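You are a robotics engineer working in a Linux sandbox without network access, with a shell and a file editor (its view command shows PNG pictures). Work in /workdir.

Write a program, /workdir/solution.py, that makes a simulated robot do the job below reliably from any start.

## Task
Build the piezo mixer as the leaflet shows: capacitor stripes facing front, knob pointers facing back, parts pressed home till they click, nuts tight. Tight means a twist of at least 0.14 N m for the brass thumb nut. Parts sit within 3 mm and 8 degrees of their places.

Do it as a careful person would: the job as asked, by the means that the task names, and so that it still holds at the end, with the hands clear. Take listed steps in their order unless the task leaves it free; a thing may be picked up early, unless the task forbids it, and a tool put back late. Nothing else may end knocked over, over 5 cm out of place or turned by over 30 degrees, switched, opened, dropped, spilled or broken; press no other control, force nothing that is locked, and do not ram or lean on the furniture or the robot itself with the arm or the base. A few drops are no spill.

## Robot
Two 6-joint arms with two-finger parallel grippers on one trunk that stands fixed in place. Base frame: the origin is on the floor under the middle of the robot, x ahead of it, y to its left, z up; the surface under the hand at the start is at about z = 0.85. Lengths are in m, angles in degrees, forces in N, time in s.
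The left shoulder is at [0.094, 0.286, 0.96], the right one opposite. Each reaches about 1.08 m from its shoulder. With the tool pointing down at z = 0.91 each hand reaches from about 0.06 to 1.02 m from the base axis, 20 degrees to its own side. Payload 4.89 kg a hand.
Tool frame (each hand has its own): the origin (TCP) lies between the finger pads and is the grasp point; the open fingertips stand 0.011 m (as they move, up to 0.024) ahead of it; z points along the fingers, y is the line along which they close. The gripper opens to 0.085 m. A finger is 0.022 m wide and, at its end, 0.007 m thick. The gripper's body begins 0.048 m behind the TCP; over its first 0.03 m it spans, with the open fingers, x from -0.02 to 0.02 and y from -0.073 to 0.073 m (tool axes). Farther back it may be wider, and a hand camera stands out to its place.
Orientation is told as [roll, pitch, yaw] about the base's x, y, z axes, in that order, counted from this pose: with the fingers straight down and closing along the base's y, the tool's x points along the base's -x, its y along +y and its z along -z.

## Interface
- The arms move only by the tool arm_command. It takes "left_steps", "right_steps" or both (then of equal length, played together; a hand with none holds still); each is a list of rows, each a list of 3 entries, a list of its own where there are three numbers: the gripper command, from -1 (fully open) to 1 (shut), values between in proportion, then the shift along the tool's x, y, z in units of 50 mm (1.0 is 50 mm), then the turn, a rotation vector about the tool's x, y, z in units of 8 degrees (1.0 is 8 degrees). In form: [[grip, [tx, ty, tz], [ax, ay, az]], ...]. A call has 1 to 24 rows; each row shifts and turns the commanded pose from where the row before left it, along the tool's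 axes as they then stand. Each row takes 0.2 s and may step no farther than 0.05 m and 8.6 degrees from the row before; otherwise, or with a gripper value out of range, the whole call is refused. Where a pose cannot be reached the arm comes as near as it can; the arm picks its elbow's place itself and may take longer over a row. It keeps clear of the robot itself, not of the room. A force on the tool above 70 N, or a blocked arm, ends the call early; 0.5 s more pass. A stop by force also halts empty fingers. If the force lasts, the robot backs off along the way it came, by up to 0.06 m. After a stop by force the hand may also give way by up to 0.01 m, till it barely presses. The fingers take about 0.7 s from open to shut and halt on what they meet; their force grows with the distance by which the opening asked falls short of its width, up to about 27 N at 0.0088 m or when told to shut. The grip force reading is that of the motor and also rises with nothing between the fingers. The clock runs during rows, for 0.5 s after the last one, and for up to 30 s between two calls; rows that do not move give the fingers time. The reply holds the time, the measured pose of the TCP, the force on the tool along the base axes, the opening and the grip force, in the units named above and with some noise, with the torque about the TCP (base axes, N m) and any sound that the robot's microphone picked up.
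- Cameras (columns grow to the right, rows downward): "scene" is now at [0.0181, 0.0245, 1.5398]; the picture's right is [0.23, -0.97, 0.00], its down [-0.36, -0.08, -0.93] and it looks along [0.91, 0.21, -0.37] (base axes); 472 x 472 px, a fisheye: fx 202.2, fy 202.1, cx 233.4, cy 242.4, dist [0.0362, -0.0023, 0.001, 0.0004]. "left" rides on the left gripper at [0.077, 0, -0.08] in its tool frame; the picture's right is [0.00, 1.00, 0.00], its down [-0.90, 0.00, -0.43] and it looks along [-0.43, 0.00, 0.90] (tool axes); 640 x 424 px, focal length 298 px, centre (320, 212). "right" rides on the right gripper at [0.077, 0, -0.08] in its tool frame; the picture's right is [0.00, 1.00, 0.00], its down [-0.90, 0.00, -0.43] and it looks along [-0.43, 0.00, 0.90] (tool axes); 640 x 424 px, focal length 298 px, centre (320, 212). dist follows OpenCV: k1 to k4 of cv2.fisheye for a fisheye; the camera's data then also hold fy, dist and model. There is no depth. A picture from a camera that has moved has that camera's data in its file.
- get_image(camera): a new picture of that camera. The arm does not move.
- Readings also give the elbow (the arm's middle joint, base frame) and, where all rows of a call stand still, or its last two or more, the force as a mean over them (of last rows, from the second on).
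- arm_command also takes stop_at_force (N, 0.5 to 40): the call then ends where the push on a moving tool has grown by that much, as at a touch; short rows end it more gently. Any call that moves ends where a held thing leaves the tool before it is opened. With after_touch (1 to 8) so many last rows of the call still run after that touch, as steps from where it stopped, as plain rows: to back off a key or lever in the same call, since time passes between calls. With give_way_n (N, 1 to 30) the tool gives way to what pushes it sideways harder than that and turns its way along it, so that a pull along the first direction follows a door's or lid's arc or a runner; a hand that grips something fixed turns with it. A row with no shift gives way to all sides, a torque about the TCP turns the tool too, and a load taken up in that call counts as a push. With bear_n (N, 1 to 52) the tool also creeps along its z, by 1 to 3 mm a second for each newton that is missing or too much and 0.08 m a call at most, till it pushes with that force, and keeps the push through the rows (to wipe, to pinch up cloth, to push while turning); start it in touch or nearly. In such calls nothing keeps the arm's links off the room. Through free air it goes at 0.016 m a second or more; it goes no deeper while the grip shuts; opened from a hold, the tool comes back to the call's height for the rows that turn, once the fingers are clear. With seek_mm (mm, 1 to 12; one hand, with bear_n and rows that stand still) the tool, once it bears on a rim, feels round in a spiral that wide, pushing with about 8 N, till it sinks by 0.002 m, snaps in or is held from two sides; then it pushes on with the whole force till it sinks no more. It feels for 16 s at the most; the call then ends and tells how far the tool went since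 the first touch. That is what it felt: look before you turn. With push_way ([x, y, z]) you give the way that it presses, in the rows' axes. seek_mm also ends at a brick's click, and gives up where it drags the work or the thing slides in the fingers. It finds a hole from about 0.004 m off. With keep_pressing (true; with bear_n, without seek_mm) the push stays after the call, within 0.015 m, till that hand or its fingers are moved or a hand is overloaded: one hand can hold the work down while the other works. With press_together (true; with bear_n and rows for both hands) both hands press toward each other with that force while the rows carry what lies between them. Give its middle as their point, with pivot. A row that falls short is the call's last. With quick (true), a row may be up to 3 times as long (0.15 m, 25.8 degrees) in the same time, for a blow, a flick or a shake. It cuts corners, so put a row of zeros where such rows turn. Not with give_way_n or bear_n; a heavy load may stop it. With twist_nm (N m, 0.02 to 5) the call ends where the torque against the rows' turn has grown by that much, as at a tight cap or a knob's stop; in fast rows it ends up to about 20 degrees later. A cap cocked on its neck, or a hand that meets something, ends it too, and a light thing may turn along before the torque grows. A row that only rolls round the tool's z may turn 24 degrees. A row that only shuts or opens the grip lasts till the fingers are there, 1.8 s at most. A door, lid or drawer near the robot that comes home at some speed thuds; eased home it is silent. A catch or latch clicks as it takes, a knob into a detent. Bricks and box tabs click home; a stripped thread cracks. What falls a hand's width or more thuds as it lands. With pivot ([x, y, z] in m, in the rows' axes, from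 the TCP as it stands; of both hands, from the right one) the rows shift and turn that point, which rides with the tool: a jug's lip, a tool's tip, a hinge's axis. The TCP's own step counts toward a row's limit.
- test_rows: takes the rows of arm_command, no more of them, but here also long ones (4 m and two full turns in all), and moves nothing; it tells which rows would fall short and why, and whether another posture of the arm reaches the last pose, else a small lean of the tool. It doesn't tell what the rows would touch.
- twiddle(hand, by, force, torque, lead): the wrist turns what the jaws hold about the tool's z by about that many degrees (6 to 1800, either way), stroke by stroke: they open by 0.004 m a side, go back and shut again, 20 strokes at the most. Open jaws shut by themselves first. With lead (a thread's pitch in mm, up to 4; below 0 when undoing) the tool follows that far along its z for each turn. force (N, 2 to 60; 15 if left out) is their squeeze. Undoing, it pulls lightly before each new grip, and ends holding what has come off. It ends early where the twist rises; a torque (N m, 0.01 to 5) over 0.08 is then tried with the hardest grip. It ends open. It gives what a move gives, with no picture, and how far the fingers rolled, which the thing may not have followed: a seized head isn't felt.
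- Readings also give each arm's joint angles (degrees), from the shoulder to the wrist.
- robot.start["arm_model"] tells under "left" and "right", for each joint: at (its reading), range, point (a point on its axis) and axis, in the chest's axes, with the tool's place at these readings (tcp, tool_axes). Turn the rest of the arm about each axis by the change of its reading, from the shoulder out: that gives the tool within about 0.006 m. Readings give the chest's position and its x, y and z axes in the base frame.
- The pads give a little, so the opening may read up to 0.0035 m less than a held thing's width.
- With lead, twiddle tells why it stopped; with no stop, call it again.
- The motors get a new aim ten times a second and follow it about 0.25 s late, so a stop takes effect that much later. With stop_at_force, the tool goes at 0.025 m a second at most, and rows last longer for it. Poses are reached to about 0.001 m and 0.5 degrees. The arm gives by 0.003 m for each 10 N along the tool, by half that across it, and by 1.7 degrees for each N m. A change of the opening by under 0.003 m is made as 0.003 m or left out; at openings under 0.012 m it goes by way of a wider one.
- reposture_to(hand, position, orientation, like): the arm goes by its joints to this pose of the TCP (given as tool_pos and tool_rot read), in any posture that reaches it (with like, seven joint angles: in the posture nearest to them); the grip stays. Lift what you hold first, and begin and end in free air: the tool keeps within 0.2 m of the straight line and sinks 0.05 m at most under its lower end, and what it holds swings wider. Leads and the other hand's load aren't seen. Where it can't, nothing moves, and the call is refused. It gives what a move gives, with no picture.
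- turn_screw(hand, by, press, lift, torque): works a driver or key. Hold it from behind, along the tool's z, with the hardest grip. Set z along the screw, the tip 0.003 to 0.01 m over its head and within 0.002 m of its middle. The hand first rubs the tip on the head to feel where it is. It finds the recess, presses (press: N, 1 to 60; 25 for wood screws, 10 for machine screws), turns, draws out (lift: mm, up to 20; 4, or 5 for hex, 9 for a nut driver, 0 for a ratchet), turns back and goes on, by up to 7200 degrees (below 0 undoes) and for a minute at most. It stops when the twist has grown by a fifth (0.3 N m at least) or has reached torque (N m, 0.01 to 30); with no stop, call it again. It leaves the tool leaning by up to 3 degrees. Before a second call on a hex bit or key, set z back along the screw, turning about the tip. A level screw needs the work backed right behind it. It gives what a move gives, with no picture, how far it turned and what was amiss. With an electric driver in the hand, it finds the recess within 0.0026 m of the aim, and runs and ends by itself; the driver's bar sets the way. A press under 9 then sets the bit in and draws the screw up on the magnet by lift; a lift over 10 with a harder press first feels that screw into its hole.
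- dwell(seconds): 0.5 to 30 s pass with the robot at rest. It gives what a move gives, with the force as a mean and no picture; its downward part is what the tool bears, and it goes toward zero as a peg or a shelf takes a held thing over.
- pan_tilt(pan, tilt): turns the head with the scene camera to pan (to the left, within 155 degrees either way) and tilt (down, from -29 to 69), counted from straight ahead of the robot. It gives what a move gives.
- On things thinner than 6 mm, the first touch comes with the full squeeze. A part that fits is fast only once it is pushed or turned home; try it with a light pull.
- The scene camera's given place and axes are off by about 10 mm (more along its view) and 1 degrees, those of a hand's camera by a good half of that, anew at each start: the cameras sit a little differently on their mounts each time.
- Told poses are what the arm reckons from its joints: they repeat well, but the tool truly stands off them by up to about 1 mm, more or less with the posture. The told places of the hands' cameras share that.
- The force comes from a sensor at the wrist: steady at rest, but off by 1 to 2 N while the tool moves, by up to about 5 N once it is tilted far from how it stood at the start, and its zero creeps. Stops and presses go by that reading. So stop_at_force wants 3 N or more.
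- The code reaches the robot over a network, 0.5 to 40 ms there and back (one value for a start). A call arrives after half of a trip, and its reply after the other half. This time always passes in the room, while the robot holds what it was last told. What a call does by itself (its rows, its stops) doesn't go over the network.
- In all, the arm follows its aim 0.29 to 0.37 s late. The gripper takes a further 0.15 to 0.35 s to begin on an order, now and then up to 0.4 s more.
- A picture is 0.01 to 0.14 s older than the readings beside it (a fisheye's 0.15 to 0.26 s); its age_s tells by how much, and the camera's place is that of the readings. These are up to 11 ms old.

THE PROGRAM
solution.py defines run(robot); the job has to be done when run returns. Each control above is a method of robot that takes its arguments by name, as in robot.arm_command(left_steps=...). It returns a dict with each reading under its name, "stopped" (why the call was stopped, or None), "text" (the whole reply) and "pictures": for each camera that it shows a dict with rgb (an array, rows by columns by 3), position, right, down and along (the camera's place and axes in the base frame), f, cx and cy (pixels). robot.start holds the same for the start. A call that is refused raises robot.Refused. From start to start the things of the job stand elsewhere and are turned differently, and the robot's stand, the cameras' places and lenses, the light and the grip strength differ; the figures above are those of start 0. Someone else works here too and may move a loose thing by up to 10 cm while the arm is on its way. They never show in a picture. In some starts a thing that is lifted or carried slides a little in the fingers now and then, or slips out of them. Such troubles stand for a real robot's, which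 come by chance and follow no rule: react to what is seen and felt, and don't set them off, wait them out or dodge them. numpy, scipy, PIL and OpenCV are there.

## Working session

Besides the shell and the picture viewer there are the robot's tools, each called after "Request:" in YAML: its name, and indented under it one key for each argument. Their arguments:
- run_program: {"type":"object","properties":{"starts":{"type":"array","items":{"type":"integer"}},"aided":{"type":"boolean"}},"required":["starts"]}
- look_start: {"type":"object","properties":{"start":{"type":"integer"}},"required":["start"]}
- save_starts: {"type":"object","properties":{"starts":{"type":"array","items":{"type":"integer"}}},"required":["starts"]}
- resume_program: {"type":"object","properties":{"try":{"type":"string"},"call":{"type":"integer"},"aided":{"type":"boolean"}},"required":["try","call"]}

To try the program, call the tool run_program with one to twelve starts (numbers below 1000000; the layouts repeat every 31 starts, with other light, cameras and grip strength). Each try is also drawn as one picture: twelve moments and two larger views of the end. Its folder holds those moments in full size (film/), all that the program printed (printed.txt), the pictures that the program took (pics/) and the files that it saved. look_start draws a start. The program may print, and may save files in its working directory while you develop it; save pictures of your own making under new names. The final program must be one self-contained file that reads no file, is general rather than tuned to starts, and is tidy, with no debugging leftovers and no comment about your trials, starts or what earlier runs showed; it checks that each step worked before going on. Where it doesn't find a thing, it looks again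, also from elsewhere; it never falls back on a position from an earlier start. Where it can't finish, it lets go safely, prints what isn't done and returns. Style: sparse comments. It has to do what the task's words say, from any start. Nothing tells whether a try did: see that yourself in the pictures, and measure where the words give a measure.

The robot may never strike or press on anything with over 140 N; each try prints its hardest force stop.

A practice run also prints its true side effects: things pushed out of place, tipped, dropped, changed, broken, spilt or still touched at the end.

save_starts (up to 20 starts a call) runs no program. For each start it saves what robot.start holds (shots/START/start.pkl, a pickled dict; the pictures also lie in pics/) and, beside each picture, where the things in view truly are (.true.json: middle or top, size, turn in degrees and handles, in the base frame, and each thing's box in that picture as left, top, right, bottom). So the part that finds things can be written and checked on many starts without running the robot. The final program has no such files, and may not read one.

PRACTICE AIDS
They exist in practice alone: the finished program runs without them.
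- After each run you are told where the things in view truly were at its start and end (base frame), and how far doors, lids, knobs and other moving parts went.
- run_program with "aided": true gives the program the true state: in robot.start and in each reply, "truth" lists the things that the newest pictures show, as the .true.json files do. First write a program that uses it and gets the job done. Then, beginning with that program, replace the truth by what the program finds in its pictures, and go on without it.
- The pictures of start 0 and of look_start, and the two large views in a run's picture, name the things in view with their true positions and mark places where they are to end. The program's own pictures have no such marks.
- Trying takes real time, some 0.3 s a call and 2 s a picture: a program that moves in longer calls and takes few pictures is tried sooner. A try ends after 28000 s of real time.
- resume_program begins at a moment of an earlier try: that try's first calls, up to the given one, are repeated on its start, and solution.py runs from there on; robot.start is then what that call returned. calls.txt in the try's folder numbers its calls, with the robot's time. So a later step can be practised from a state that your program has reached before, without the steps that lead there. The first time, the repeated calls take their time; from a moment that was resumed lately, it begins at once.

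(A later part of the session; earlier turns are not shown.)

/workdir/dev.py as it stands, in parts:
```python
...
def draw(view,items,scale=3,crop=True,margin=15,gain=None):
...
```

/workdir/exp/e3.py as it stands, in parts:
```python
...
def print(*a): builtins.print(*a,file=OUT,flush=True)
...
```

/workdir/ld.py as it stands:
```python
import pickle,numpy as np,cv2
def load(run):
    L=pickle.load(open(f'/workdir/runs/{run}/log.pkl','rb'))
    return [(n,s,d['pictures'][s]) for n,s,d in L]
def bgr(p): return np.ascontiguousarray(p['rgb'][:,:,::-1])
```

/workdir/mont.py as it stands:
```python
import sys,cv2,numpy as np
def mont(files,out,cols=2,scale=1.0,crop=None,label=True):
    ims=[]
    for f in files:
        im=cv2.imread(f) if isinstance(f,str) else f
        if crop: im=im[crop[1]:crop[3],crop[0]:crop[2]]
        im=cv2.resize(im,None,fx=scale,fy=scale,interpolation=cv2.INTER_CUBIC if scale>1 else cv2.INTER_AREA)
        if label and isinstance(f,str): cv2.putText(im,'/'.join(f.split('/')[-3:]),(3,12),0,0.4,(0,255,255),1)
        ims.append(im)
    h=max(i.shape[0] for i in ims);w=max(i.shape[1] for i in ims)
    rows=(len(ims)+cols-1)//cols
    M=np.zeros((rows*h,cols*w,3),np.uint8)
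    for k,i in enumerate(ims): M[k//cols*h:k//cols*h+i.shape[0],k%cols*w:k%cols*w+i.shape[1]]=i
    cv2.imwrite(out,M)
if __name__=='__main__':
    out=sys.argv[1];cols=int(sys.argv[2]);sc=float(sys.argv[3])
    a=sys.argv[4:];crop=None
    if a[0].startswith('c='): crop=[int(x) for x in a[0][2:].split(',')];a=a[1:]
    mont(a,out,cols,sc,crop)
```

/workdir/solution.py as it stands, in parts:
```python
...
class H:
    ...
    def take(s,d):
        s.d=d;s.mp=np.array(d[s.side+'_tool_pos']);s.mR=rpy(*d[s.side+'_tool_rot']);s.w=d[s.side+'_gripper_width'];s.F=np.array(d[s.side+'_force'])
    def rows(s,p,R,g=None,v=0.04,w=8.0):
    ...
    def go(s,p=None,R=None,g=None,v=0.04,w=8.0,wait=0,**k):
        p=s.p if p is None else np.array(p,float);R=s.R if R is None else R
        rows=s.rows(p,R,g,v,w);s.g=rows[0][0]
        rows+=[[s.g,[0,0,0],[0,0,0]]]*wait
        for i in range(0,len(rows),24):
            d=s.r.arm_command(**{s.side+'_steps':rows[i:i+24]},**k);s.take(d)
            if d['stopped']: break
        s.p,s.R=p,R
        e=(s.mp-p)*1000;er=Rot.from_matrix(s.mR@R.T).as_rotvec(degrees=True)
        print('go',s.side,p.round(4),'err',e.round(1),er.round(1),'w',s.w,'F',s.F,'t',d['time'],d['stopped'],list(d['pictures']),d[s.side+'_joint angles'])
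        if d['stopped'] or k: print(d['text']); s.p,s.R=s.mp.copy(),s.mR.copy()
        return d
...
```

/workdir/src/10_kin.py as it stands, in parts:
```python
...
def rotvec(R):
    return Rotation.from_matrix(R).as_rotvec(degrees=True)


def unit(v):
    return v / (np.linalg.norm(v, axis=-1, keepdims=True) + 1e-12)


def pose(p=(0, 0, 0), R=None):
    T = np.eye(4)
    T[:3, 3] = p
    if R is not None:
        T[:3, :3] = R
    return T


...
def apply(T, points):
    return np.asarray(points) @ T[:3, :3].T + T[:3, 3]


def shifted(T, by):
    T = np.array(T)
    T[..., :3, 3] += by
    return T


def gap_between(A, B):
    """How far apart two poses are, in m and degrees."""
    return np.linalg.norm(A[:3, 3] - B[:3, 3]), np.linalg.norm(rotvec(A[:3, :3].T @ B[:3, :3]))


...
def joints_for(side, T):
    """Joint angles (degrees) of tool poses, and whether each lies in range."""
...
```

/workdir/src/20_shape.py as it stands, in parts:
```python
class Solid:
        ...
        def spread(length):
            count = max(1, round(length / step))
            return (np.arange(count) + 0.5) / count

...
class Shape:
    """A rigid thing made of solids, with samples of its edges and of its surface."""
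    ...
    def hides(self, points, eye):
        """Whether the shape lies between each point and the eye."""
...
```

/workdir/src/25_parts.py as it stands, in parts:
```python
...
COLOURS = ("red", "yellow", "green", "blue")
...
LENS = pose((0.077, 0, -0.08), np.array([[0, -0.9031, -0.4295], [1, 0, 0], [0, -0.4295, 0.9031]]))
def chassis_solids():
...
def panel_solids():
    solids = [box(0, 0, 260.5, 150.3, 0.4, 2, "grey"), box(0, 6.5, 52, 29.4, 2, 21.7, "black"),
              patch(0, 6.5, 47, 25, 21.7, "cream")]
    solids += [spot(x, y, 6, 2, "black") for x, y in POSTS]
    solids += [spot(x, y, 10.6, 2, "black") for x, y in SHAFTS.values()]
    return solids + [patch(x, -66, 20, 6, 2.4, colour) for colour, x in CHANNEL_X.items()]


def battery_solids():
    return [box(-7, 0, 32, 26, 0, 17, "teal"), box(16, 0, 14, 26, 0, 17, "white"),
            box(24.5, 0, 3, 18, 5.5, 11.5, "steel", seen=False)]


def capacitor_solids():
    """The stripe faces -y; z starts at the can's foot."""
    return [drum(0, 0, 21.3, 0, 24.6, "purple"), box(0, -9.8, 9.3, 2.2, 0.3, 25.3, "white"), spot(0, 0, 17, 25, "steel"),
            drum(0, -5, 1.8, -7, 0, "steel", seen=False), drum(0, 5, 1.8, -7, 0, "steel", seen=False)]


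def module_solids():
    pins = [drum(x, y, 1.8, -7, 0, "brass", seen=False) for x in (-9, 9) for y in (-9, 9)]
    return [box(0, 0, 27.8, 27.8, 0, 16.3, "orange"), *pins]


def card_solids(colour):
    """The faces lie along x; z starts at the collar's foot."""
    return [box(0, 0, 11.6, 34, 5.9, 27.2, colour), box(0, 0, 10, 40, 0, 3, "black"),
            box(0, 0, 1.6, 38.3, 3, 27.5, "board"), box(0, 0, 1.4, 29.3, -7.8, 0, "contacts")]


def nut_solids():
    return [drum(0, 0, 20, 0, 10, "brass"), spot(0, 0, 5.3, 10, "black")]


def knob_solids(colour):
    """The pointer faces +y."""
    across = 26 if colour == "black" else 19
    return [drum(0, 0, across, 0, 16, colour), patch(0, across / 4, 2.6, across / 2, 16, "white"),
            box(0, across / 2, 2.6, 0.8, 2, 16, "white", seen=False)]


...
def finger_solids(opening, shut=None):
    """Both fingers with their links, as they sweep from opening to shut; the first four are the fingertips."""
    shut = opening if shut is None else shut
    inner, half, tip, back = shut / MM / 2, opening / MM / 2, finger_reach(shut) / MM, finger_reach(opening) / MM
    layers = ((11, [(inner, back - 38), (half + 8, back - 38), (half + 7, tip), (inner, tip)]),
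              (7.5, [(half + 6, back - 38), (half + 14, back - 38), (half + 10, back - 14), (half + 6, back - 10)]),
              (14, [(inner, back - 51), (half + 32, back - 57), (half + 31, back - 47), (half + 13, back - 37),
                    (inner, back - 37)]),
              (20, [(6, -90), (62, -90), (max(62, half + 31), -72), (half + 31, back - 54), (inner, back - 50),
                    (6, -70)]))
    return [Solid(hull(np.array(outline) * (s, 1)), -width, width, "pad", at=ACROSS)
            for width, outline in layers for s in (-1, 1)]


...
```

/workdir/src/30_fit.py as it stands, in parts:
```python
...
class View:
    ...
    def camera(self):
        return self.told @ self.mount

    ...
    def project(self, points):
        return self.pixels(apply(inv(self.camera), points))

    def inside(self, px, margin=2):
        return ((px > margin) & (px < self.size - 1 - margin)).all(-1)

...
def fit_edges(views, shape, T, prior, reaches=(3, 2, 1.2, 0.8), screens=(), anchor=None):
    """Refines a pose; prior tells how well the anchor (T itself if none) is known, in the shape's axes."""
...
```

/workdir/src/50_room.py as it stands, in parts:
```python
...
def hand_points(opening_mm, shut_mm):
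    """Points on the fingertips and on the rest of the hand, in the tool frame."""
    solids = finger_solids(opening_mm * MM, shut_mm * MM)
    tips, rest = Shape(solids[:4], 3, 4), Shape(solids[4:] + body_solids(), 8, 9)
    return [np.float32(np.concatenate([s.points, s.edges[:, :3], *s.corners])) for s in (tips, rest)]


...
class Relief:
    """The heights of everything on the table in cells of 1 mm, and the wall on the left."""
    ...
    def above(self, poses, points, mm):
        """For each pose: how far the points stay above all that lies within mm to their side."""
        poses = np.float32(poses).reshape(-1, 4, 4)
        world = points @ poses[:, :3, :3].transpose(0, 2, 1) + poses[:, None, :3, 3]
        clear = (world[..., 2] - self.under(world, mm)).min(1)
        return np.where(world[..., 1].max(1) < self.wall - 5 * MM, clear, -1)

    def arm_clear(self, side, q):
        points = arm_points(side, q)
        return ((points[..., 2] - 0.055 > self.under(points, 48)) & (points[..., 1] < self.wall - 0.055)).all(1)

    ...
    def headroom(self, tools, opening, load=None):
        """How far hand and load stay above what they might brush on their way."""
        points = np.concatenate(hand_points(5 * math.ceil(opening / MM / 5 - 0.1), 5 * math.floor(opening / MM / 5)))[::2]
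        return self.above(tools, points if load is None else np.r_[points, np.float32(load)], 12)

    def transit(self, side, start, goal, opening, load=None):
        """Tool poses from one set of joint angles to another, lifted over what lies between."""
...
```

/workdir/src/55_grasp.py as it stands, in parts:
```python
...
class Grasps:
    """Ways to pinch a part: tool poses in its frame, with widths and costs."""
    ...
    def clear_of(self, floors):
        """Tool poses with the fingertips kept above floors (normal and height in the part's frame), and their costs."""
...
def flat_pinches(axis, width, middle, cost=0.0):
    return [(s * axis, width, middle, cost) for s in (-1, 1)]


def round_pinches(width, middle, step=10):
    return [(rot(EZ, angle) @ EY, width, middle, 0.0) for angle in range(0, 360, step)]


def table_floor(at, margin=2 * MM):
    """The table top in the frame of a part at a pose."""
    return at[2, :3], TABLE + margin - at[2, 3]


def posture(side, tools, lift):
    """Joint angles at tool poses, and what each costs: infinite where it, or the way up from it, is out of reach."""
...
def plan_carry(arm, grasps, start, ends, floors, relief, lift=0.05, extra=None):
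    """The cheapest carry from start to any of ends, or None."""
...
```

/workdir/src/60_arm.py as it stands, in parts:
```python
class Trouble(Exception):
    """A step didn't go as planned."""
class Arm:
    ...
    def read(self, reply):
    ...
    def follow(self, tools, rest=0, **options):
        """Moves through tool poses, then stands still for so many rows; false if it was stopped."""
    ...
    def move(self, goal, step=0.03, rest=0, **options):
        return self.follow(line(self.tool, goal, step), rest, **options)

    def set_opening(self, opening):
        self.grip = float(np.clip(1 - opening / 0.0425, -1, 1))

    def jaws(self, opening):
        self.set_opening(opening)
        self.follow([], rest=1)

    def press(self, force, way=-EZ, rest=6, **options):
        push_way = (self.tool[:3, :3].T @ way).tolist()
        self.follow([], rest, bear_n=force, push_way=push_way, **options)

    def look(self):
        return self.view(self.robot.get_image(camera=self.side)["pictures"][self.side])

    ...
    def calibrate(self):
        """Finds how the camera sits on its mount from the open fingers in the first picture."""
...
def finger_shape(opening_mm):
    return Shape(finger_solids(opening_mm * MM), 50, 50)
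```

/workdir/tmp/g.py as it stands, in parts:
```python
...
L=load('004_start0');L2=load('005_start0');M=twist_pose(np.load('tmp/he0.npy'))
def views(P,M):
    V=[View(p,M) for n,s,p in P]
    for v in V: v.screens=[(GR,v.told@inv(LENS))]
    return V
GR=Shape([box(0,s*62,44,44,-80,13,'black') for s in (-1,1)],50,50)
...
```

```bash
cd /workdir; cat > tmp/h.py <<'E'
__name__='x';exec(open('/workdir/tmp/g.py').read())
ML=np.load('tmp/M0.npy')
V=views([x for x in L[30:50]+L[5:30]],ML)
out={};ims=[]
def brute(name,S,c,xy,z,Rs):
    sh=Shape(S,1.5,20);res=[]
    p=np.r_[xy,z];VV=sorted([v for v in V if v.inside(v.project(p),30) and not GR.hides(apply(LENS@inv(v.told),p[None]),LENS[:3,3])[0]],key=lambda v:np.linalg.norm(v.camera[:3,3]-p))[:4]
    for R in Rs:
        T=pose(p-R@np.array(c)*MM,R);res.append(fit_edges(VV,sh,T,spread(2,5),(2,1)))
    T,q=max(res,key=lambda r:r[1]);print(name,T[:3,3],rotvec(T[:3,:3]),q);out[name]=T
    ims.extend(draw(v,[(sh,T)],4,margin=8) for v in VV[:2])
Y=lambda ys,R=np.eye(3):[rot(EZ,y)@R for y in ys]
brute('battery',battery_solids(),(1,0,8.5),(.571,.449),.8585,Y([-119,61]))
brute('cap0',capacitor_solids(),(0,0,9),(.719,.518),.873,Y([-90]))
brute('cap1',capacitor_solids(),(0,0,9),(.647,.375),.861,[rot(EZ,y)@rot(EY,90)@rot(EZ,r) for y in (18,108,198,288,0,180) for r in range(0,360,30)])
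brute('module',module_solids(),(0,0,5),(.528,.385),.862,Y([-73]))
for c,xy,y in (('red',(.55,.538),-160),('yellow',(.582,.313),-106),('green',(.739,.335),3),('blue',(.868,.509),119)):
    brute(c,card_solids(c),(0,0,10),xy,.856,Y([y,y+90,y+180,y+270],rot(EY,90)))
pickle.dump(out,open('tmp/p0.pkl','wb'))
mont(ims,'tmp/a.png',4,0.7)
E
python tmp/h.py
```

```text
battery [0.57 0.45 0.85] [  -0.46   -2.18 -119.79] 0.47433853680732185
cap0 [0.72 0.52 0.86] [ -0.1   -0.14 -88.38] 0.6741149415170822
cap1 [0.66 0.38 0.86] [ 79.79 -50.75 -54.09] 0.3667740896797474
module [0.53 0.39 0.86] [ -0.08   0.6  -72.83] 0.5488228080844224
red [0.54 0.53 0.86] [-16.07  87.9   13.78] 0.40568537728711584
yellow [0.58 0.3  0.85] [-56.52  74.75  57.6 ] 0.45702276699981725
green [0.75 0.34 0.86] [ 126.91    5.09 -124.44] 0.48833291575524135
blue [0.86 0.52 0.85] [ 48.05  81.05 -46.93] 0.6126944256917504
```

View /workdir/tmp/a.png

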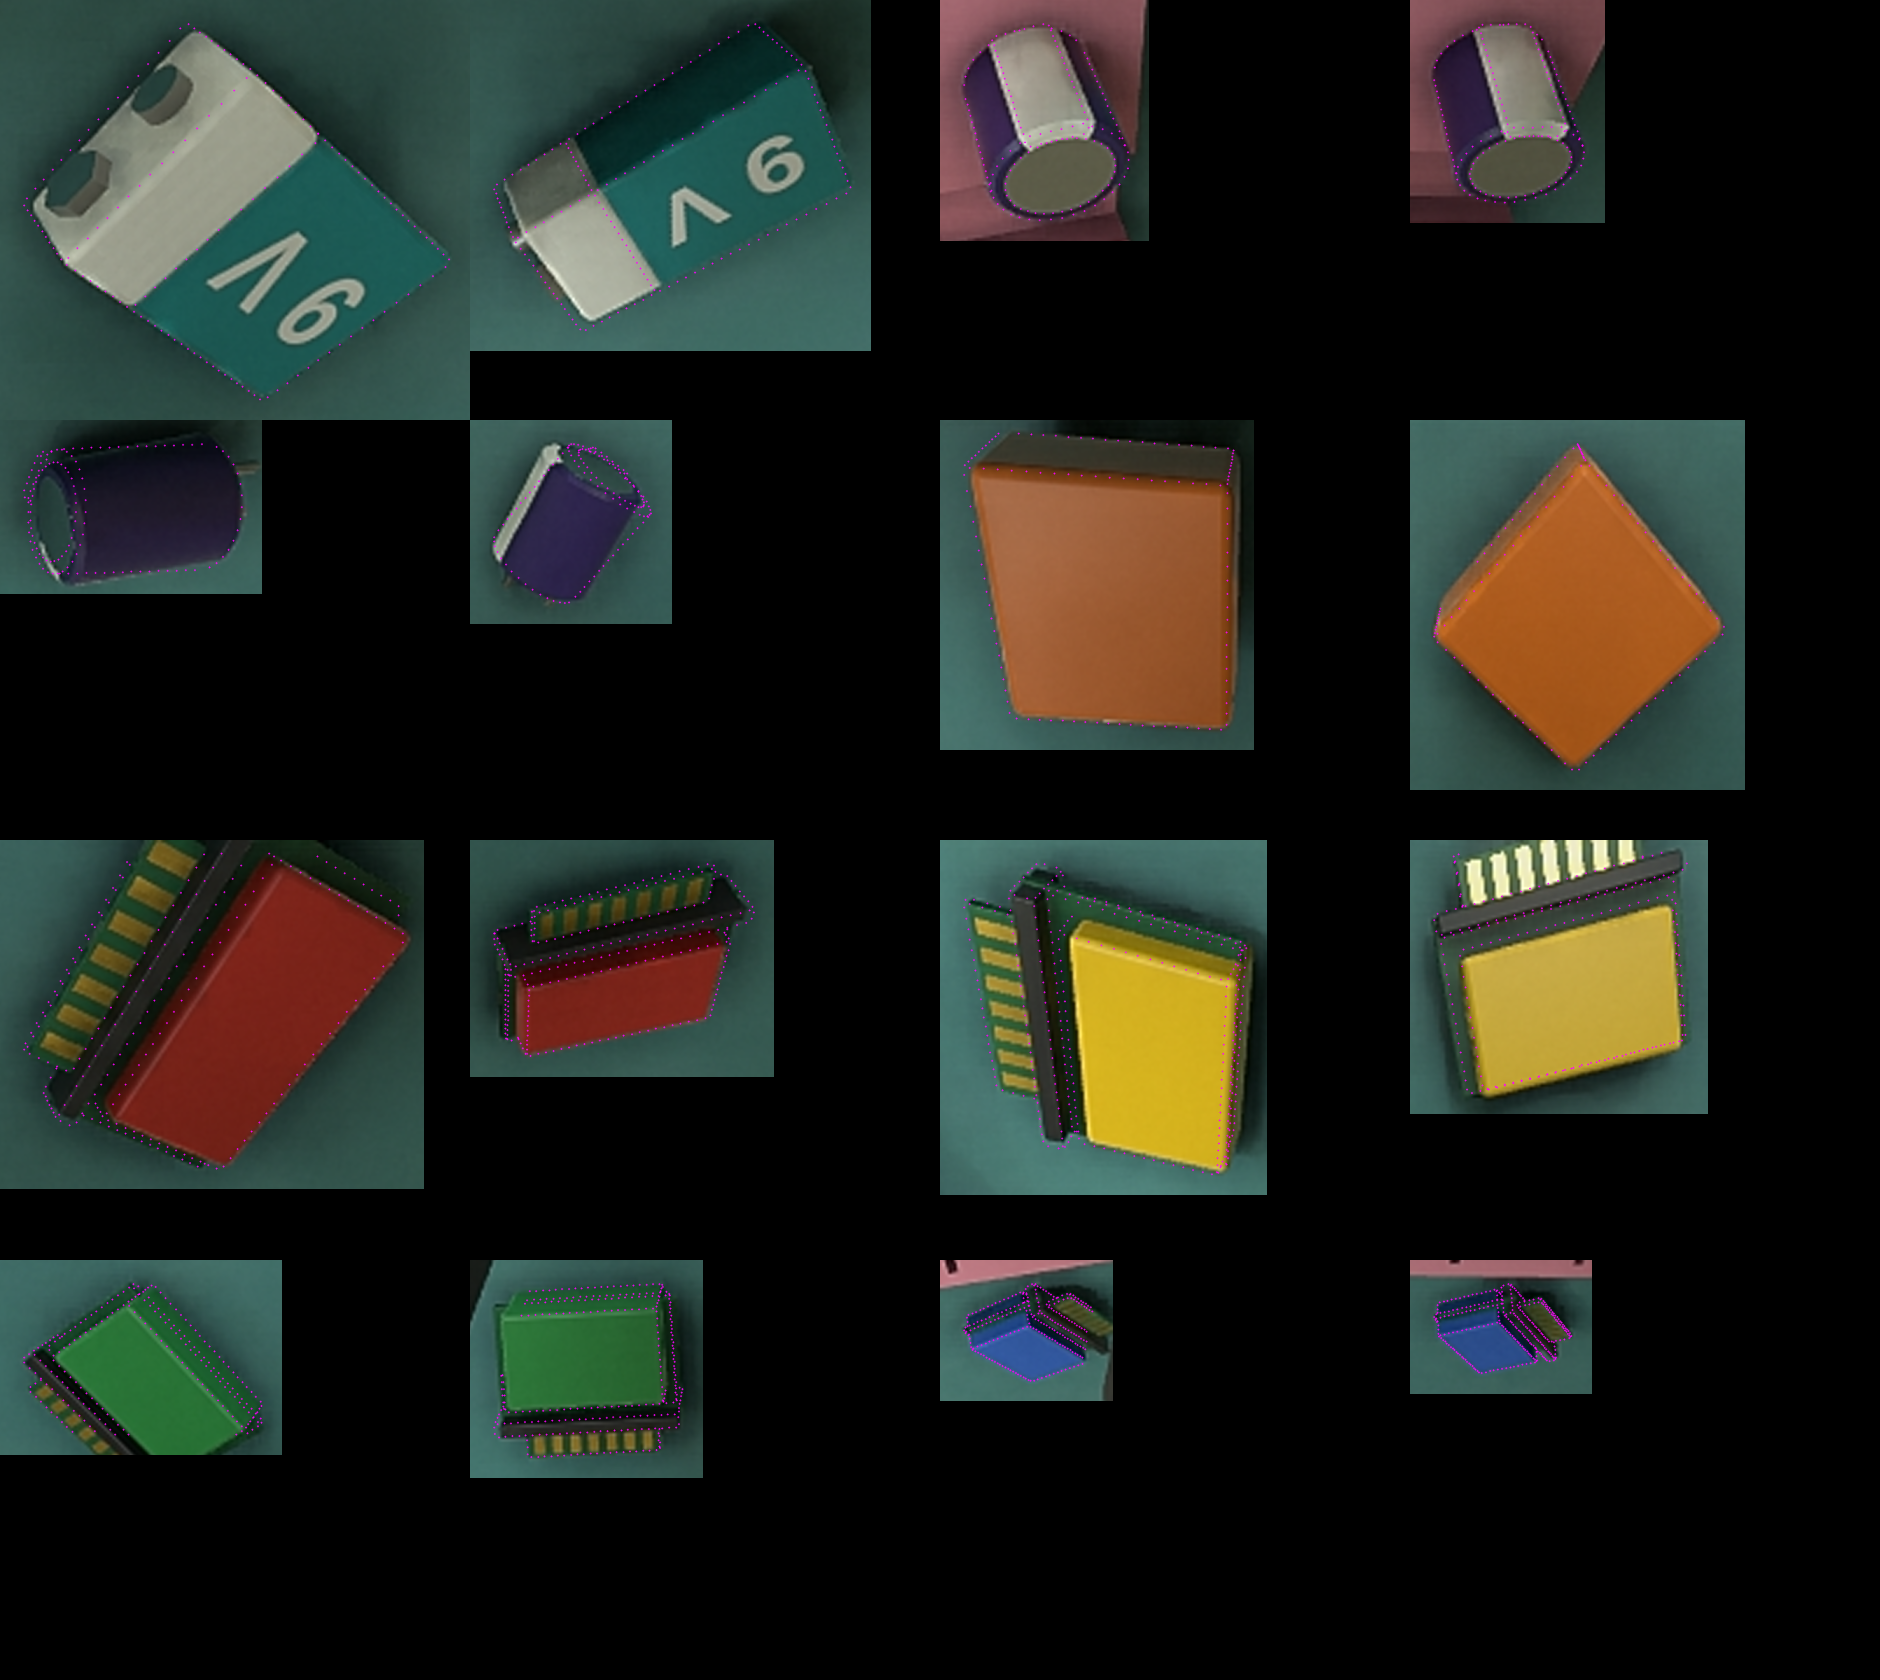

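```bash
cd /workdir; cat > exp/logged.py <<'E'


import pickle as _pk, time as _tm, traceback as _tb
_OUT = open("out.txt", "w")
_LOG = []


def dbg(*a):
    with np.printoptions(precision=1, suppress=True, linewidth=200):
        print(*a, file=_OUT, flush=True)


class Logged:
    def __init__(self, robot):
        self._r, self.start, self.Refused, self._n, self._p = robot, robot.start, robot.Refused, 0, 0
        _LOG.append(("start", {}, robot.start))

    def __getattr__(self, name):
        def call(**k):
            r = getattr(self._r, name)(**k)
            self._n += 1
            _LOG.append((name, k, r))
            opts = {a: (len(b) if a.endswith("steps") else b) for a, b in k.items() if a != "push_way"}
            if name == "get_image":
                dbg(f"#{self._n} pic", k["camera"])
                return r
            s = k.get("hand") or ("left" if "left_steps" in k else "right")
            extra = [l for l in r["text"].split("\n") if not l.startswith(("time", "left_", "right_", "chest", "head", "hardest", "stops so", "left joints", "right joints"))]
            if s + "_tool_pos" in r:
                dbg(f"#{self._n} t{r['time']} {name if name != 'arm_command' else ''} {opts} p{r[s+'_tool_pos']} F{r[s+'_force']} w{r[s+'_gripper_width']*1000:.1f} g{r[s+'_gripper_force']}", *extra)
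            return r
        return call


def logged(job):
    def run(robot):
        t = _tm.time(), _tm.process_time()
        try:
            job(Logged(robot))
        except Exception:
            dbg(_tb.format_exc()); print(_tb.format_exc()[-600:])
        _pk.dump(_LOG, open("log.pkl", "wb"))
        print("real", round(_tm.time() - t[0]), "cpu", round(_tm.process_time() - t[1]), "from", _tm.strftime("%X", _tm.gmtime(t[0])))
    return run
E
cat > build.py <<'E'
import sys,glob
# build.py final | debug | exp/file.py
mode=sys.argv[1]
src=''.join(open(f).read() for f in sorted(glob.glob('/workdir/src/*.py')))
if mode=='final':
    src=''.join(l for l in src.splitlines(True) if not l.lstrip().startswith('dbg('))
else:
    src+=open('/workdir/exp/logged.py').read()
    if mode!='debug': src+='\n\n'+open(mode).read()
    src+='\n\nrun = logged(run)\n'
compile(src,'s','exec');open('/workdir/solution.py','w').write(src);print(len(src.splitlines()),'lines')
E
python - <<'E'
from dev import *
P=pickle.load(open('tmp/p0.pkl','rb'))
P['nut0']=pose((.63,.041,.85));P['nut1']=pose((.692,.069,.85));P['nut2']=pose((.62,-.042,.85));P['nut3']=pose((.68,-.054,.85))
P['kred']=pose((.75,.059,.85),rot(EZ,28));P['kyellow']=pose((.793,-.032,.85),rot(EZ,167));P['panel']=pose((.899,.227,.8616),rot(EZ,-90))
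for k in ('red','yellow','green','blue'):
    T=P[k];x=EZ*np.sign(T[2,0]);z=unit(T[:3,2]*(1,1,0));T[:3,:3]=np.array([x,np.cross(z,x),z]).T;T[2,3]=.8558
for k,z in (('battery',.85),('module',.857)):
    T=P[k];T[:3,:3]=rot(EZ,rotvec(T[:3,:3])[2]);T[2,3]=z
open('exp/p0.py','w').write('P0='+repr({k:v.round(5).tolist() for k,v in P.items()})+'\n')
E
cat > exp/e4b.py <<'E'
P0={k:np.array(v) for k,v in P0.items()}
CH=Shape(chassis_solids(),2,20);CT=pose((0.6445,0.1802,0.85),rot(EZ,-2.8))
def at(xy,z,yaw=0): return pose((xy[0]*MM,xy[1]*MM,z*MM),rot(EZ,yaw))
K={'battery':(battery_solids(),Grasps(flat_pinches(EY,26,(0,0,10)),8),8.5,[at(BATTERY_BAY,BOARD)],7),
   'cap0':(capacitor_solids(),Grasps(round_pinches(21.3,(0,0,13)),8),3,[at(CAP_SOCKETS[0],SOCKET_TOP)],7),
   'module':(module_solids(),Grasps(flat_pinches(EY,27.8,(0,0,8))+flat_pinches(EX,27.8,(0,0,8)),8),2.5,[at(MODULE_SOCKET,SOCKET_TOP,90)],7),
   'panel':(panel_solids(),Grasps(flat_pinches(EY,29.4,(0,6.5,12))+flat_pinches(EX,52,(0,6.5,12)),8),5,[at((0,0),POST_TOP-.4)],13),
   'cap1':(capacitor_solids(),)}
for c in COLOURS: K[c]=(card_solids(c),Grasps(flat_pinches(EY,38.3,(0,0,17)),8),4,[at((CHANNEL_X[c],0),SLOT_TOP,y) for y in (0,180)],8)
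for i in range(4): K[f'nut{i}']=(nut_solids(),Grasps(round_pinches(20,(0,0,5)),3),2,[at(POSTS[i],POST_TOP+1.6,y) for y in range(0,360,45)],10)
for c in ('red','yellow'): K['k'+c]=(knob_solids(c),Grasps(round_pinches(19,(0,0,8)),5),3,[at(SHAFTS[c],61.5)],10)
SH={k:Shape(v[0],1.5,4) for k,v in K.items()}
FOAM=(Shape([box(0,0,110,130,0,22,'pink')],50,50),pose((.765,.475,.85)))
FOAM=(Shape([box(-22,0,66,125,0,14,'pink'),box(33,0,44,125,0,24,'pink')],50,50),pose((.755,.478,.85)))
LEAF=(Shape([box(15+i*30,0,30,420,0,52*(i+1),'white') for i in range(6)],200,200),pose((1.0,.22,.85)))
def relief(without=None): return Relief([(CH,CT),FOAM,LEAF]+[(SH[k],P0[k]) for k in P0 if k!=without],.63)
def travel(A,goal,rel,load=None):
    q,ok=joints_for(A.side,goal);path=rel.transit(A.side,A.joints,q[0],A.opening,load)
    if path is None: raise Trouble('no path')
    if not A.follow(path): raise Trouble('stopped')
    dbg('travel err',gap_between(A.tool,goal))
def hover(A,T,rel,w,load,low):
    for h in np.arange(low,.2,.01):
        if not joints_for(A.side,shifted(T,(h+.01)*EZ))[1][0] or rel.headroom(shifted(T,h*EZ),w,load)[0]>.015: break
    return shifted(T,h*EZ)
def mm(T): return np.r_[T[:3,3]/MM,rotvec(T[:3,:3])]
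def plan(A,k,rel):
    S,G,floor,seats,depth=K[k]
    extra=(lambda h:np.where(h[:,2,2]<-.9999,0,np.inf)) if 'nut' in k else None
    return plan_carry(A,G,P0[k],[CT@s for s in seats],[table_floor(P0[k]),(EZ,floor*MM)],rel,extra=extra)
def part(A,k,probes,finish):
    global CT
    dbg('=====',k);S,G,floor,seats,depth=K[k];sh=SH[k];rel=relief(k);full=relief()
    c=plan(A,k,rel)
    if c is None: dbg('no plan');return
    seat=inv(CT)@c.end;dbg('cost',c.cost,'grasp',mm(c.grasp),'seat',mm(seat))
    A.set_opening(c.width+2*FINGER_GAP)
    travel(A,hover(A,P0[k]@c.grasp,full,c.width+.01,None,.05),full)
    v=A.look();R=P0[k][:3,:3];B=np.kron(np.eye(2),R)
    T,q=fit_edges([v],sh,P0[k],B.T@spread([3,3,.3],[.2,.2,4])@B,(4,2.5,1.5,1));dbg('table fit',(T[:3,3]-P0[k][:3,3])/MM,rotvec(T[:3,:3]@R.T),round(q,2))
    A.move(shifted(T@c.grasp,.012*EZ),stop_at_force=8);A.move(T@c.grasp,.003,stop_at_force=6)
    A.jaws(0);held=inv(A.tool)@T;load=apply(held,sh.points[::3])
    A.move(hover(A,A.tool,rel,c.width,load,.03))
    travel(A,hover(A,CT@seat@inv(held),rel,c.width,load,depth*MM+.012),rel,load)
    for it in range(2):
        v=A.look();tool=A.tool;B=np.kron(np.eye(2),held[:3,:3])
        T,q=fit_edges([v],sh,tool@held,B.T@spread([2,1,1.],[.5,3,.5 if 'k'!=k[0] and 'cap' not in k else 4])@B,(4,2.5,1.5,1));dbg('hand fit',(inv(tool)@T-held)[:3,3]/MM,rotvec((inv(tool)@T@inv(held))[:3,:3]),round(q,2));held=inv(tool)@T
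        scr=[(sh,T)]+[(SH[j],P0[j]) for j in DONE]
        C,q=fit_edges([v],CH,CT,spread([2,2,1.5],[.2,.2,1]),(3,2,1.2,.8),scr);dbg('chassis fit',mm(inv(CT)@C),round(q,2))
        if k[0] in 'nk':
            PT,q=fit_edges([v],SH['panel'],P0['panel'],spread([2,2,1.5],[.2,.2,1]),(3,2,1.2,.8),[(sh,T)]);dbg('panel fit',mm(inv(C)@PT),round(q,2))
        goal=C@seat@inv(held)
        if it==0: A.move(shifted(goal,(depth+5)*MM*EZ))
    up=lambda:(inv(C@seat)@A.tool@held)[:3,3]/MM
    for dx,dy,yaw in probes:
        g=C@seat@at((dx,dy),0,yaw)@inv(held)
        A.move(shifted(g,(depth+3)*MM*EZ));A.move(shifted(g,.0025*EZ),.001,stop_at_force=4)
        dbg('  PROBE',dx,dy,yaw,'->',up());A.move(shifted(A.tool,(depth+3-up()[2])*MM*EZ),.004)
    A.move(shifted(goal,(depth+3)*MM*EZ));A.move(shifted(goal,(depth+2)*MM*EZ))
    finish(A,up,goal);A.look()
    A.jaws(c.width+2*RELEASE_GAP);P0[k]=CT@seat;DONE.append(k)
    A.move(hover(A,A.tool,relief(),c.width+.007,None,.045),stop_at_force=8);v=A.look()
    T,q=fit_edges([v],sh,C@seat,spread(2,2),(3,2,1.2,.8));dbg('after',mm(inv(C@seat)@T),round(q,2))
DONE=[]
def steps(A,up,goal):
    for f in (3,6,10,15,20,26):
        A.press(f,rest=4);dbg('  PRESS',f,up())
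def seek(A,up,goal):
    A.move(shifted(A.tool,(.002,.0015,0)));A.press(22,seek_mm=4);dbg('  SEEK',up())
def plain(A,up,goal):
    A.press(22,rest=8);dbg('  PRESS',up())
def soft(A,up,goal):
    A.press(5,rest=8);dbg('  PRESS',up());A.press(12,rest=6);dbg('  PRESS',up())
def screw(**k):
    def f(A,up,goal):
        A.press(3,rest=4);dbg('  PRESS',up())
        for i in range(4):
            r=A.robot.twiddle(hand=A.side,**k);A.read(r);dbg('  TW',up())
            if 'twist' in (r['stopped'] or '') or 'torque' in (r['stopped'] or ''): break
            if up()[2]<-1: break
    return f
def run(robot):
    A,B=Arm(robot,'left'),Arm(robot,'right');A.calibrate();B.calibrate()
    B.move(pose((.35,-.45,1.25),DOWN))
    for k,probes,fin in (('battery',[(0,2.5,0),(0,1.2,0),(2,0,0),(0,0,5)],steps),
        ('cap0',[(3.5,0,0),(2.5,0,0),(1.5,0,0),(0,0,25),(0,0,12)],steps),
        ('module',[(3,0,0),(2,0,0),(0,0,10)],seek),
        ('yellow',[(3,0,0),(2,0,0),(0,3,0),(0,0,8)],steps),('green',[],seek),('red',[],plain),('blue',[],plain),
        ('panel',[(2.5,0,0),(1.5,0,0)],soft),
        ('nut0',[(2,0,0),(0,0,0)],screw(by=720,lead=0.8,torque=.2)),('nut1',[],screw(by=720,lead=1.5,torque=.2)),
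        ('kred',[(3,0,0),(2,0,0),(1,0,0),(0,0,20)],steps),('kyellow',[],seek)):
        try: part(A,k,probes,fin)
        except Trouble as e:
            dbg('TROUBLE',e);A.move(shifted(A.tool,.05*EZ));A.jaws(.05)
E
cat exp/p0.py exp/e4b.py > exp/e4.py; python - <<'E'
from dev import *
dbg=print
exec(open('exp/e4.py').read())
class A: side='left';joints=np.array([-14,0,95,95,90,-14.])
for k in ('battery','cap0','module','yellow','green','red','blue','panel','nut0','nut1','kred','kyellow'):
    t=time.time();rel=relief(k);c=plan(A,k,rel)
    if c:
        P=P0[k]@c.grasp;Q=c.end@c.grasp;load=apply(inv(c.grasp),SH[k].points[::3])
        h0=hover(A,P,rel,c.width,load,.03);h1=hover(A,Q,rel,c.width,load,.02)
        path=rel.transit('left',joints_for('left',h0)[0][0],joints_for('left',h1)[0][0],c.width,load)
        print(k,round(c.cost,1),'lean',np.degrees(np.arccos(-P[2,2])).round(),np.degrees(np.arccos(-Q[2,2])).round(),mm(c.grasp)[:3],(h0-P)[2,3].round(2),(h1-Q)[2,3].round(2),path and len(path),round(time.time()-t,2));P0[k]=c.end
    else: print(k,None,time.time()-t)
E
```

```text
battery 2.0 lean 0.0 0.0 [-0.    0.   32.51] 0.03 0.04 15 0.26
cap0 0.9 lean 15.0 15.0 [ 3.96  1.44 29.29] 0.03 0.03 12 0.22
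module 0.6 lean 0.0 0.0 [-0.    0.   26.38] 0.03 0.03 23 0.12
yellow None 0.1220390796661377
green None 0.03586697578430176
red None 0.008294343948364258
blue None 0.03893685340881348
panel 0.3 lean 0.0 0.0 [ 0.    6.5  25.72] 0.03 0.03 12 0.31
nut0 0.8 lean 0.0 0.0 [-0.   -0.   26.32] 0.03 0.03 4 0.18
nut1 2.4 lean 0.0 0.0 [ 0.    0.   26.32] 0.03 0.03 5 0.06
kred 0.2 lean 0.0 0.0 [ 0.    0.   27.36] 0.03 0.03 6 0.17
kyellow 0.5 lean 0.0 0.0 [ 0.   -0.   27.36] 0.03 0.03 30 0.05
```

```bash
cd /workdir; python - <<'E'
from dev import *
dbg=print
exec(open('exp/e4.py').read())
class A: side='left';joints=np.array([-14,0,95,95,90,-14.])
k='green';S,G,floor,seats,depth=K[k];rel=relief(k)
held,w,cost=G.clear_of([table_floor(P0[k]),(EZ,floor*MM)])
for h,c in zip(held,cost):
    P=P0[k]@h;o=f"lean {np.degrees(np.arccos(-P[2,2])):.0f} camup {P[2,0]>0} cost {c:.1f} "
    for T,gap in ((P,.01),(CT@seats[0]@h,.007),(CT@seats[1]@h,.007)):
        q,pc=posture('left',T[None],.05);tips,rest=hand_points(round(38+gap/MM),38)
        o+=f"| {pc[0]:.1f} arm {rel.arm_clear('left',q)[0]} {rel.above(T,tips,2)[0]/MM:.1f} {rel.above(T,rest,6)[0]/MM:.1f}"
    print(o)
E
```

```text
lean 65 camup False cost 1.5 | 4.7 arm False 2.0 -41.2| inf arm True 9.7 -6.8| 0.7 arm True 9.7 -6.8
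lean 60 camup False cost 1.8 | 4.0 arm True 2.0 -30.0| inf arm True 9.1 -9.1| 1.0 arm True 9.1 -9.1
lean 55 camup False cost 2.0 | 3.4 arm True 2.0 -19.0| inf arm True 9.4 -11.7| 1.4 arm True 9.4 -11.7
lean 50 camup False cost 2.1 | 2.8 arm True 2.0 -9.1| inf arm True 9.0 -11.5| 1.8 arm True 9.0 -14.1
lean 45 camup False cost 2.1 | 2.3 arm True 2.0 1.7| inf arm True 9.5 -14.3| 2.3 arm True 9.5 -14.3
lean 40 camup False cost 2.0 | 1.8 arm True 2.0 12.3| inf arm True 7.6 -15.2| 2.8 arm True 7.6 -17.2
lean 35 camup False cost 1.9 | 1.4 arm True 2.0 22.8| inf arm True 7.4 -17.9| 3.7 arm True 7.8 -20.3
lean 30 camup False cost 1.9 | 1.0 arm True 2.0 33.8| inf arm True 4.0 -20.8| 5.4 arm True 4.0 -20.8
lean 25 camup False cost 1.8 | 0.7 arm True 2.0 35.5| inf arm True 4.0 -23.9| inf arm True 4.0 -27.1
lean 25 camup True cost 1.8 | inf arm True 2.0 35.5| 4.7 arm True 4.0 -23.9| inf arm True 4.0 -27.1
lean 30 camup True cost 1.9 | inf arm True 2.0 33.8| 4.0 arm True 4.0 -20.8| inf arm True 4.0 -20.8
lean 35 camup True cost 1.9 | inf arm True 2.0 31.7| 3.4 arm True 7.4 -17.9| inf arm True 7.8 -20.3
lean 40 camup True cost 2.0 | inf arm True 2.0 29.5| 2.8 arm True 7.6 -15.2| inf arm True 7.6 -17.2
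lean 45 camup True cost 2.1 | inf arm True 2.0 27.0| 2.3 arm True 9.5 -14.3| inf arm True 9.5 -14.3
lean 50 camup True cost 2.1 | inf arm True 2.0 24.4| 1.8 arm True 9.0 -11.5| inf arm True 9.0 -14.1
lean 55 camup True cost 2.0 | inf arm True 2.0 15.7| 1.4 arm True 9.4 -11.7| inf arm True 9.4 -11.7
lean 60 camup True cost 1.8 | inf arm True 2.0 9.9| 1.0 arm True 9.1 -9.1| inf arm True 9.1 -9.1
lean 65 camup True cost 1.5 | inf arm False 2.0 2.2| 0.7 arm True 9.7 -6.8| inf arm True 9.7 -6.8
```

```bash
cd /workdir; python - <<'E'
s=open('src/25_parts.py').read()
s=s.replace("(7.5, [(half + 6, back - 38), (half + 14, back - 38), (half + 10, back - 14), (half + 6, back - 10)]),","(10, [(half + 6, back - 47), (half + 31, back - 47), (half + 10, back - 13), (half + 6, back - 10)]),")
s=s.replace("(half + 31, back - 47), (half + 13, back - 37),\n                    (inner, back - 37)]),","(half + 31, back - 47), (half + 22, back - 33),\n                    (inner, back - 37)]),")
open('src/25_parts.py','w').write(s)
s=open('exp/e4b.py').read()
s=s.replace("Grasps(flat_pinches(EY,38.3,(0,0,17)),8),4,","Grasps(flat_pinches(EX,11.6,(0,0,19)),7),4,")
s=s.replace('''def plan(A,k,rel):
    S,G,floor,seats,depth=K[k]
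    extra=(lambda h:np.where(h[:,2,2]<-.9999,0,np.inf)) if 'nut' in k else None
    return plan_carry(A,G,P0[k],[CT@s for s in seats],[table_floor(P0[k]),(EZ,floor*MM)],rel,extra=extra)
def part(A,k,probes,finish):
    global CT
    dbg('=====',k);S,G,floor,seats,depth=K[k];sh=SH[k];rel=relief(k);full=relief()
    c=plan(A,k,rel)
    if c is None: dbg('no plan');return
    seat=inv(CT)@c.end;dbg('cost',c.cost,'grasp',mm(c.grasp),'seat',mm(seat))
''','''def plan(A,k,rel):
    S,G,floor,seats,depth=K[k]
    extra=(lambda h:np.where(h[:,2,2]<-.9999,0,np.inf)) if 'nut' in k or k in COLOURS else None
    return plan_carry(A,G,P0[k],[CT@s for s in seats],([] if k in COLOURS else [table_floor(P0[k])])+[(EZ,floor*MM)],rel,extra=extra)
SIDEG=Grasps(flat_pinches(EY,38.3,(0,0,15)),8)
def flat(sign): return np.array([sign*EZ,np.cross(EY,sign*EZ),EY]).T
SPOT=np.array([.42,.05,.8558])
def pick(A,k,c,rel):
    sh=SH[k];full=relief()
''')
s=s.replace('''    A.move(hover(A,A.tool,rel,c.width,load,.03))
''','''    A.move(hover(A,A.tool,rel,c.width,load,.03));return held,load
def relay(A,B,k):
    rel=relief(k);sign=np.sign(P0[k][2,0])
    c=plan_carry(A,SIDEG,P0[k],[pose(SPOT,flat(sign))],[table_floor(P0[k])],rel);dbg('relay',c.cost,mm(c.grasp))
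    held,load=pick(A,k,c,rel);goal=c.end@inv(held)
    travel(A,hover(A,goal,rel,c.width,load,.03),rel,load);A.look()
    A.move(shifted(goal,.008*EZ));A.move(shifted(goal,-.003*EZ),.002,stop_at_force=4);P0[k]=c.end.copy();P0[k][:2,3]=(A.tool@held)[:2,3];dbg('down',(A.tool@held)[:3,3]/MM)
    A.jaws(c.width+.008);A.move(shifted(A.tool,.05*EZ));travel(A,pose((.42,.33,1.05),rot(EZ,60)@DOWN),relief())
    H=pose(SPOT+(0,0,.08),rot(EX,45)@flat(sign))
    c=plan_carry(B,SIDEG,P0[k],[H],[table_floor(P0[k])],rel,extra=lambda h:np.where(np.abs(h[:,0,2])>.9999,0,np.inf));dbg('give',c.cost,mm(c.grasp))
    held,load=pick(B,k,c,rel);travel(B,H@inv(held),rel,load);B.look();P0[k]=B.tool@held
def take(A,B,k,c,rel):
    sh=SH[k];A.set_opening(c.width+.014);g=P0[k]@c.grasp
    travel(A,g@pose((0,0,-.06)),rel);v=A.look();R=P0[k][:3,:3]
    T,q=fit_edges([v],sh,P0[k],spread(2,2),(4,2.5,1.5,1),[(finger_shape(38),B.tool)]);dbg('air fit',(T[:3,3]-P0[k][:3,3])/MM,rotvec(T[:3,:3]@R.T),round(q,2))
    A.move(T@c.grasp,stop_at_force=6);A.look();A.jaws(0);B.read(A.robot.arm_command(right_steps=[[1,[0,0,0],[0,0,0]]]));B.look()
    held=inv(A.tool)@T;load=apply(held,sh.points[::3])
    B.jaws(.052);B.move(B.tool@pose((0,0,-.05)),stop_at_force=6);B.move(pose((.4,-.25,1.05),B.tool[:3,:3]));travel(B,pose((.4,-.3,1.1),DOWN),rel)
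    return held,load
def part(A,B,k,probes,finish):
    dbg('=====',k);S,G,floor,seats,depth=K[k];sh=SH[k];rel=relief(k)
    if k in COLOURS: relay(A,B,k)
    c=plan(A,k,rel)
    if c is None: dbg('no plan');return
    seat=inv(CT)@c.end;dbg('cost',c.cost,'grasp',mm(c.grasp),'seat',mm(seat))
    held,load=take(A,B,k,c,rel) if k in COLOURS else pick(A,k,c,rel)
''').replace("try: part(A,k,","try: part(A,B,k,").replace("Relief([(CH,CT),FOAM,LEAF]+[(SH[k],P0[k]) for k in P0 if k!=without]","Relief([(CH,CT),FOAM,LEAF]+[(SH[k],P0[k]) for k in P0 if k!=without]")
s=s.replace("        v=A.look();tool=A.tool;B=np.kron","        v=A.look();tool=A.tool;W=np.kron").replace("B.T@spread([2,1,1.],[.5,3,.5 if 'k'!=k[0] and 'cap' not in k else 4])@B","W.T@spread([2,1,1.],[.5,3,.5 if 'k'!=k[0] and 'cap' not in k else 4])@W")
open('exp/e4b.py','w').write(s)
E
cat exp/p0.py exp/e4b.py > exp/e4.py
cat > fake.py <<'E'
"""kinematic stand-in for dry runs: blank pictures, no contact"""
from dev import *
class Fake:
    class Refused(Exception): pass
    def __init__(s,start):
        s.start=start;s.T={};s.w={};s.t=0;s.calls=0
        for h in SIDE:
            s.T[h]=pose(start[h+'_tool_pos'],Rotation.from_euler('xyz',start[h+'_tool_rot'],degrees=True).as_matrix()@DOWN);s.w[h]=.085
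    def reply(s):
        r={'stopped':None,'text':'','time':round(s.t,1),'pictures':{}}
        for h in SIDE:
            q,ok=joints_for(h,s.T[h]);q=q[0]
            r.update({h+'_tool_pos':s.T[h][:3,3].round(4).tolist(),h+'_tool_rot':Rotation.from_matrix(s.T[h][:3,:3]@DOWN.T).as_euler('xyz',degrees=True).tolist(),h+'_joint angles':[q[0],q[1],0,*q[2:]],h+'_gripper_width':s.w[h],h+'_force':[0,0,0],h+'_gripper_force':0})
        return r
    def arm_command(s,left_steps=None,right_steps=None,**k):
        s.calls+=1
        for h,rows in (('left',left_steps),('right',right_steps)):
            if not rows: continue
            assert len(rows)<=24
            for g,t,a in rows:
                assert np.linalg.norm(t)<=1.0001 and np.linalg.norm(a)*8<=8.6,(t,a)
                s.T[h]=s.T[h]@pose(np.array(t)*.05,rot(np.array(a),8));s.w[h]=max(.02,.0425*(1-g));s.t+=.2
        s.t+=.5;return s.reply()
    def twiddle(s,**k): r=s.reply();r['stopped']='twist';return r
    def get_image(s,camera):
        C=s.T[camera]@LENS;p=dict(s.start['pictures'][camera]);p.update(position=C[:3,3],right=C[:3,0],down=C[:3,1],along=C[:3,2],rgb=np.zeros((424,640,3),'u1'))
        return {'pictures':{camera:p},'stopped':None,'text':''}
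E
python build.py exp/e4.py; mkdir -p tmp/dry; cd tmp/dry; PYTHONPATH=/workdir python -c "
from fake import *
import solution
f=Fake(pickle.load(open('/workdir/shots/0/start.pkl','rb')));solution.run(f);print(f.t,f.calls)"; grep -E "=====|TROUBLE|no plan|relay|give|cost|Error" out.txt
```

```text
930 linesTraceback (most recent call last):
  File "<string>", line 2, in <module>
    from fake import *
  File "/workdir/fake.py", line 2, in <module>
    from dev import *
  File "/workdir/dev.py", line 2, in <module>
    for _f in sorted(glob.glob('/workdir/src/*.py')): exec(compile(open(_f).read(),_f,'exec'))
                                                      ~~~~^^^^^^^^^^^^^^^^^^^^^^^^^^^^^^^^^^^^
  File "/workdir/src/10_kin.py", line 4, in <module>
    import cv2
ModuleNotFoundError: No module named 'cv2'
grep: out.txt: No such file or directory
```

```bash
cd /workdir/tmp/dry; echo $PYTHONPATH; PYTHONPATH=/workdir:$PYTHONPATH python -c "
from fake import *
import solution
f=Fake(pickle.load(open('/workdir/shots/0/start.pkl','rb')));solution.run(f);print(f.t,f.calls)"; grep -E "=====|TROUBLE|no plan|relay|give|cost|Error" out.txt
```

```text
real 12 cpu 12 from 17:36:08
454.59999999998877 324
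===== battery
cost 1.9592481339242822 grasp [ -0.    0.   32.5   0.  180.    0. ] seat [-62.  52.  16.   0.   0.   0.]
===== cap0
cost 0.8950240251055914 grasp [   4.     1.4   29.3   28.7 -162.7    3.8] seat [ 8.  52.  23.6  0.   0.   0. ]
===== module
cost 0.5740990701501375 grasp [  0.    0.   26.4 180.    0.   -0. ] seat [82.  12.  23.6  0.   0.  90. ]
===== yellow
relay 0.6436621626717054 [-19.1   0.   15.  127.3  -0.  127.3]
give 2.7817995090990877 [-19.1   0.   15.    0.   90.    0. ]
cost 6.7896422030690955 grasp [  0.    0.   36.5 127.3 127.3  -0. ] seat [-44.   0.  25.   0.   0. 180.]
===== green
relay 0.7946931464987415 [-19.1   0.   15.  127.3  -0.  127.3]
give 2.833294183669675 [-19.1   0.   15.    0.   90.    0. ]
cost 6.788461922023264 grasp [  0.    0.   36.5 127.3 127.3  -0. ] seat [ -8.   0.  25.   0.   0. 180.]
===== red
relay 5.104846369325809 [-21.2   0.    6.5   0.   55.    0. ]
give 2.833282701058753 [-19.1   0.   15.    0.   90.    0. ]
cost 6.790963308766998 grasp [  0.    0.   36.5 127.3 127.3  -0. ] seat [-80.   0.  25.   0.   0. 180.]
===== blue
relay 2.3751646587959816 [-21.1   0.   18.8 142.8  -0.  109.6]
give 2.833288737352578 [-19.1   0.   15.    0.   90.    0. ]
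cost 6.787448083761001 grasp [  0.    0.   36.5 127.3 127.3  -0. ] seat [ 28.   0.  25.   0.   0. 180.]
===== panel
cost 0.3866956028412497 grasp [   0.     6.5   25.7 -127.3  127.3    0. ] seat [ 0.   0.  58.1  0.   0.   0. ]
===== nut0
cost 0.8239782247915284 grasp [  -0.    -0.    26.3 -103.2  147.4    0. ] seat [-117.   -62.    60.1    0.     0.     0. ]
===== nut1
cost 2.340023646025705 grasp [   0.     0.    26.3  115.7 -137.9    0. ] seat [117.  -62.   60.1   0.    0.    0. ]
===== kred
cost 0.1064436139863377 grasp [ -0.   -0.   27.4 -90.  155.9   0. ] seat [-80.  -46.   61.5   0.    0.    0. ]
===== kyellow
cost 0.48251157772049424 grasp [  0.    0.   27.4 169.1  61.6  -0. ] seat [-44.  -46.   61.5   0.    0.    0. ]
```

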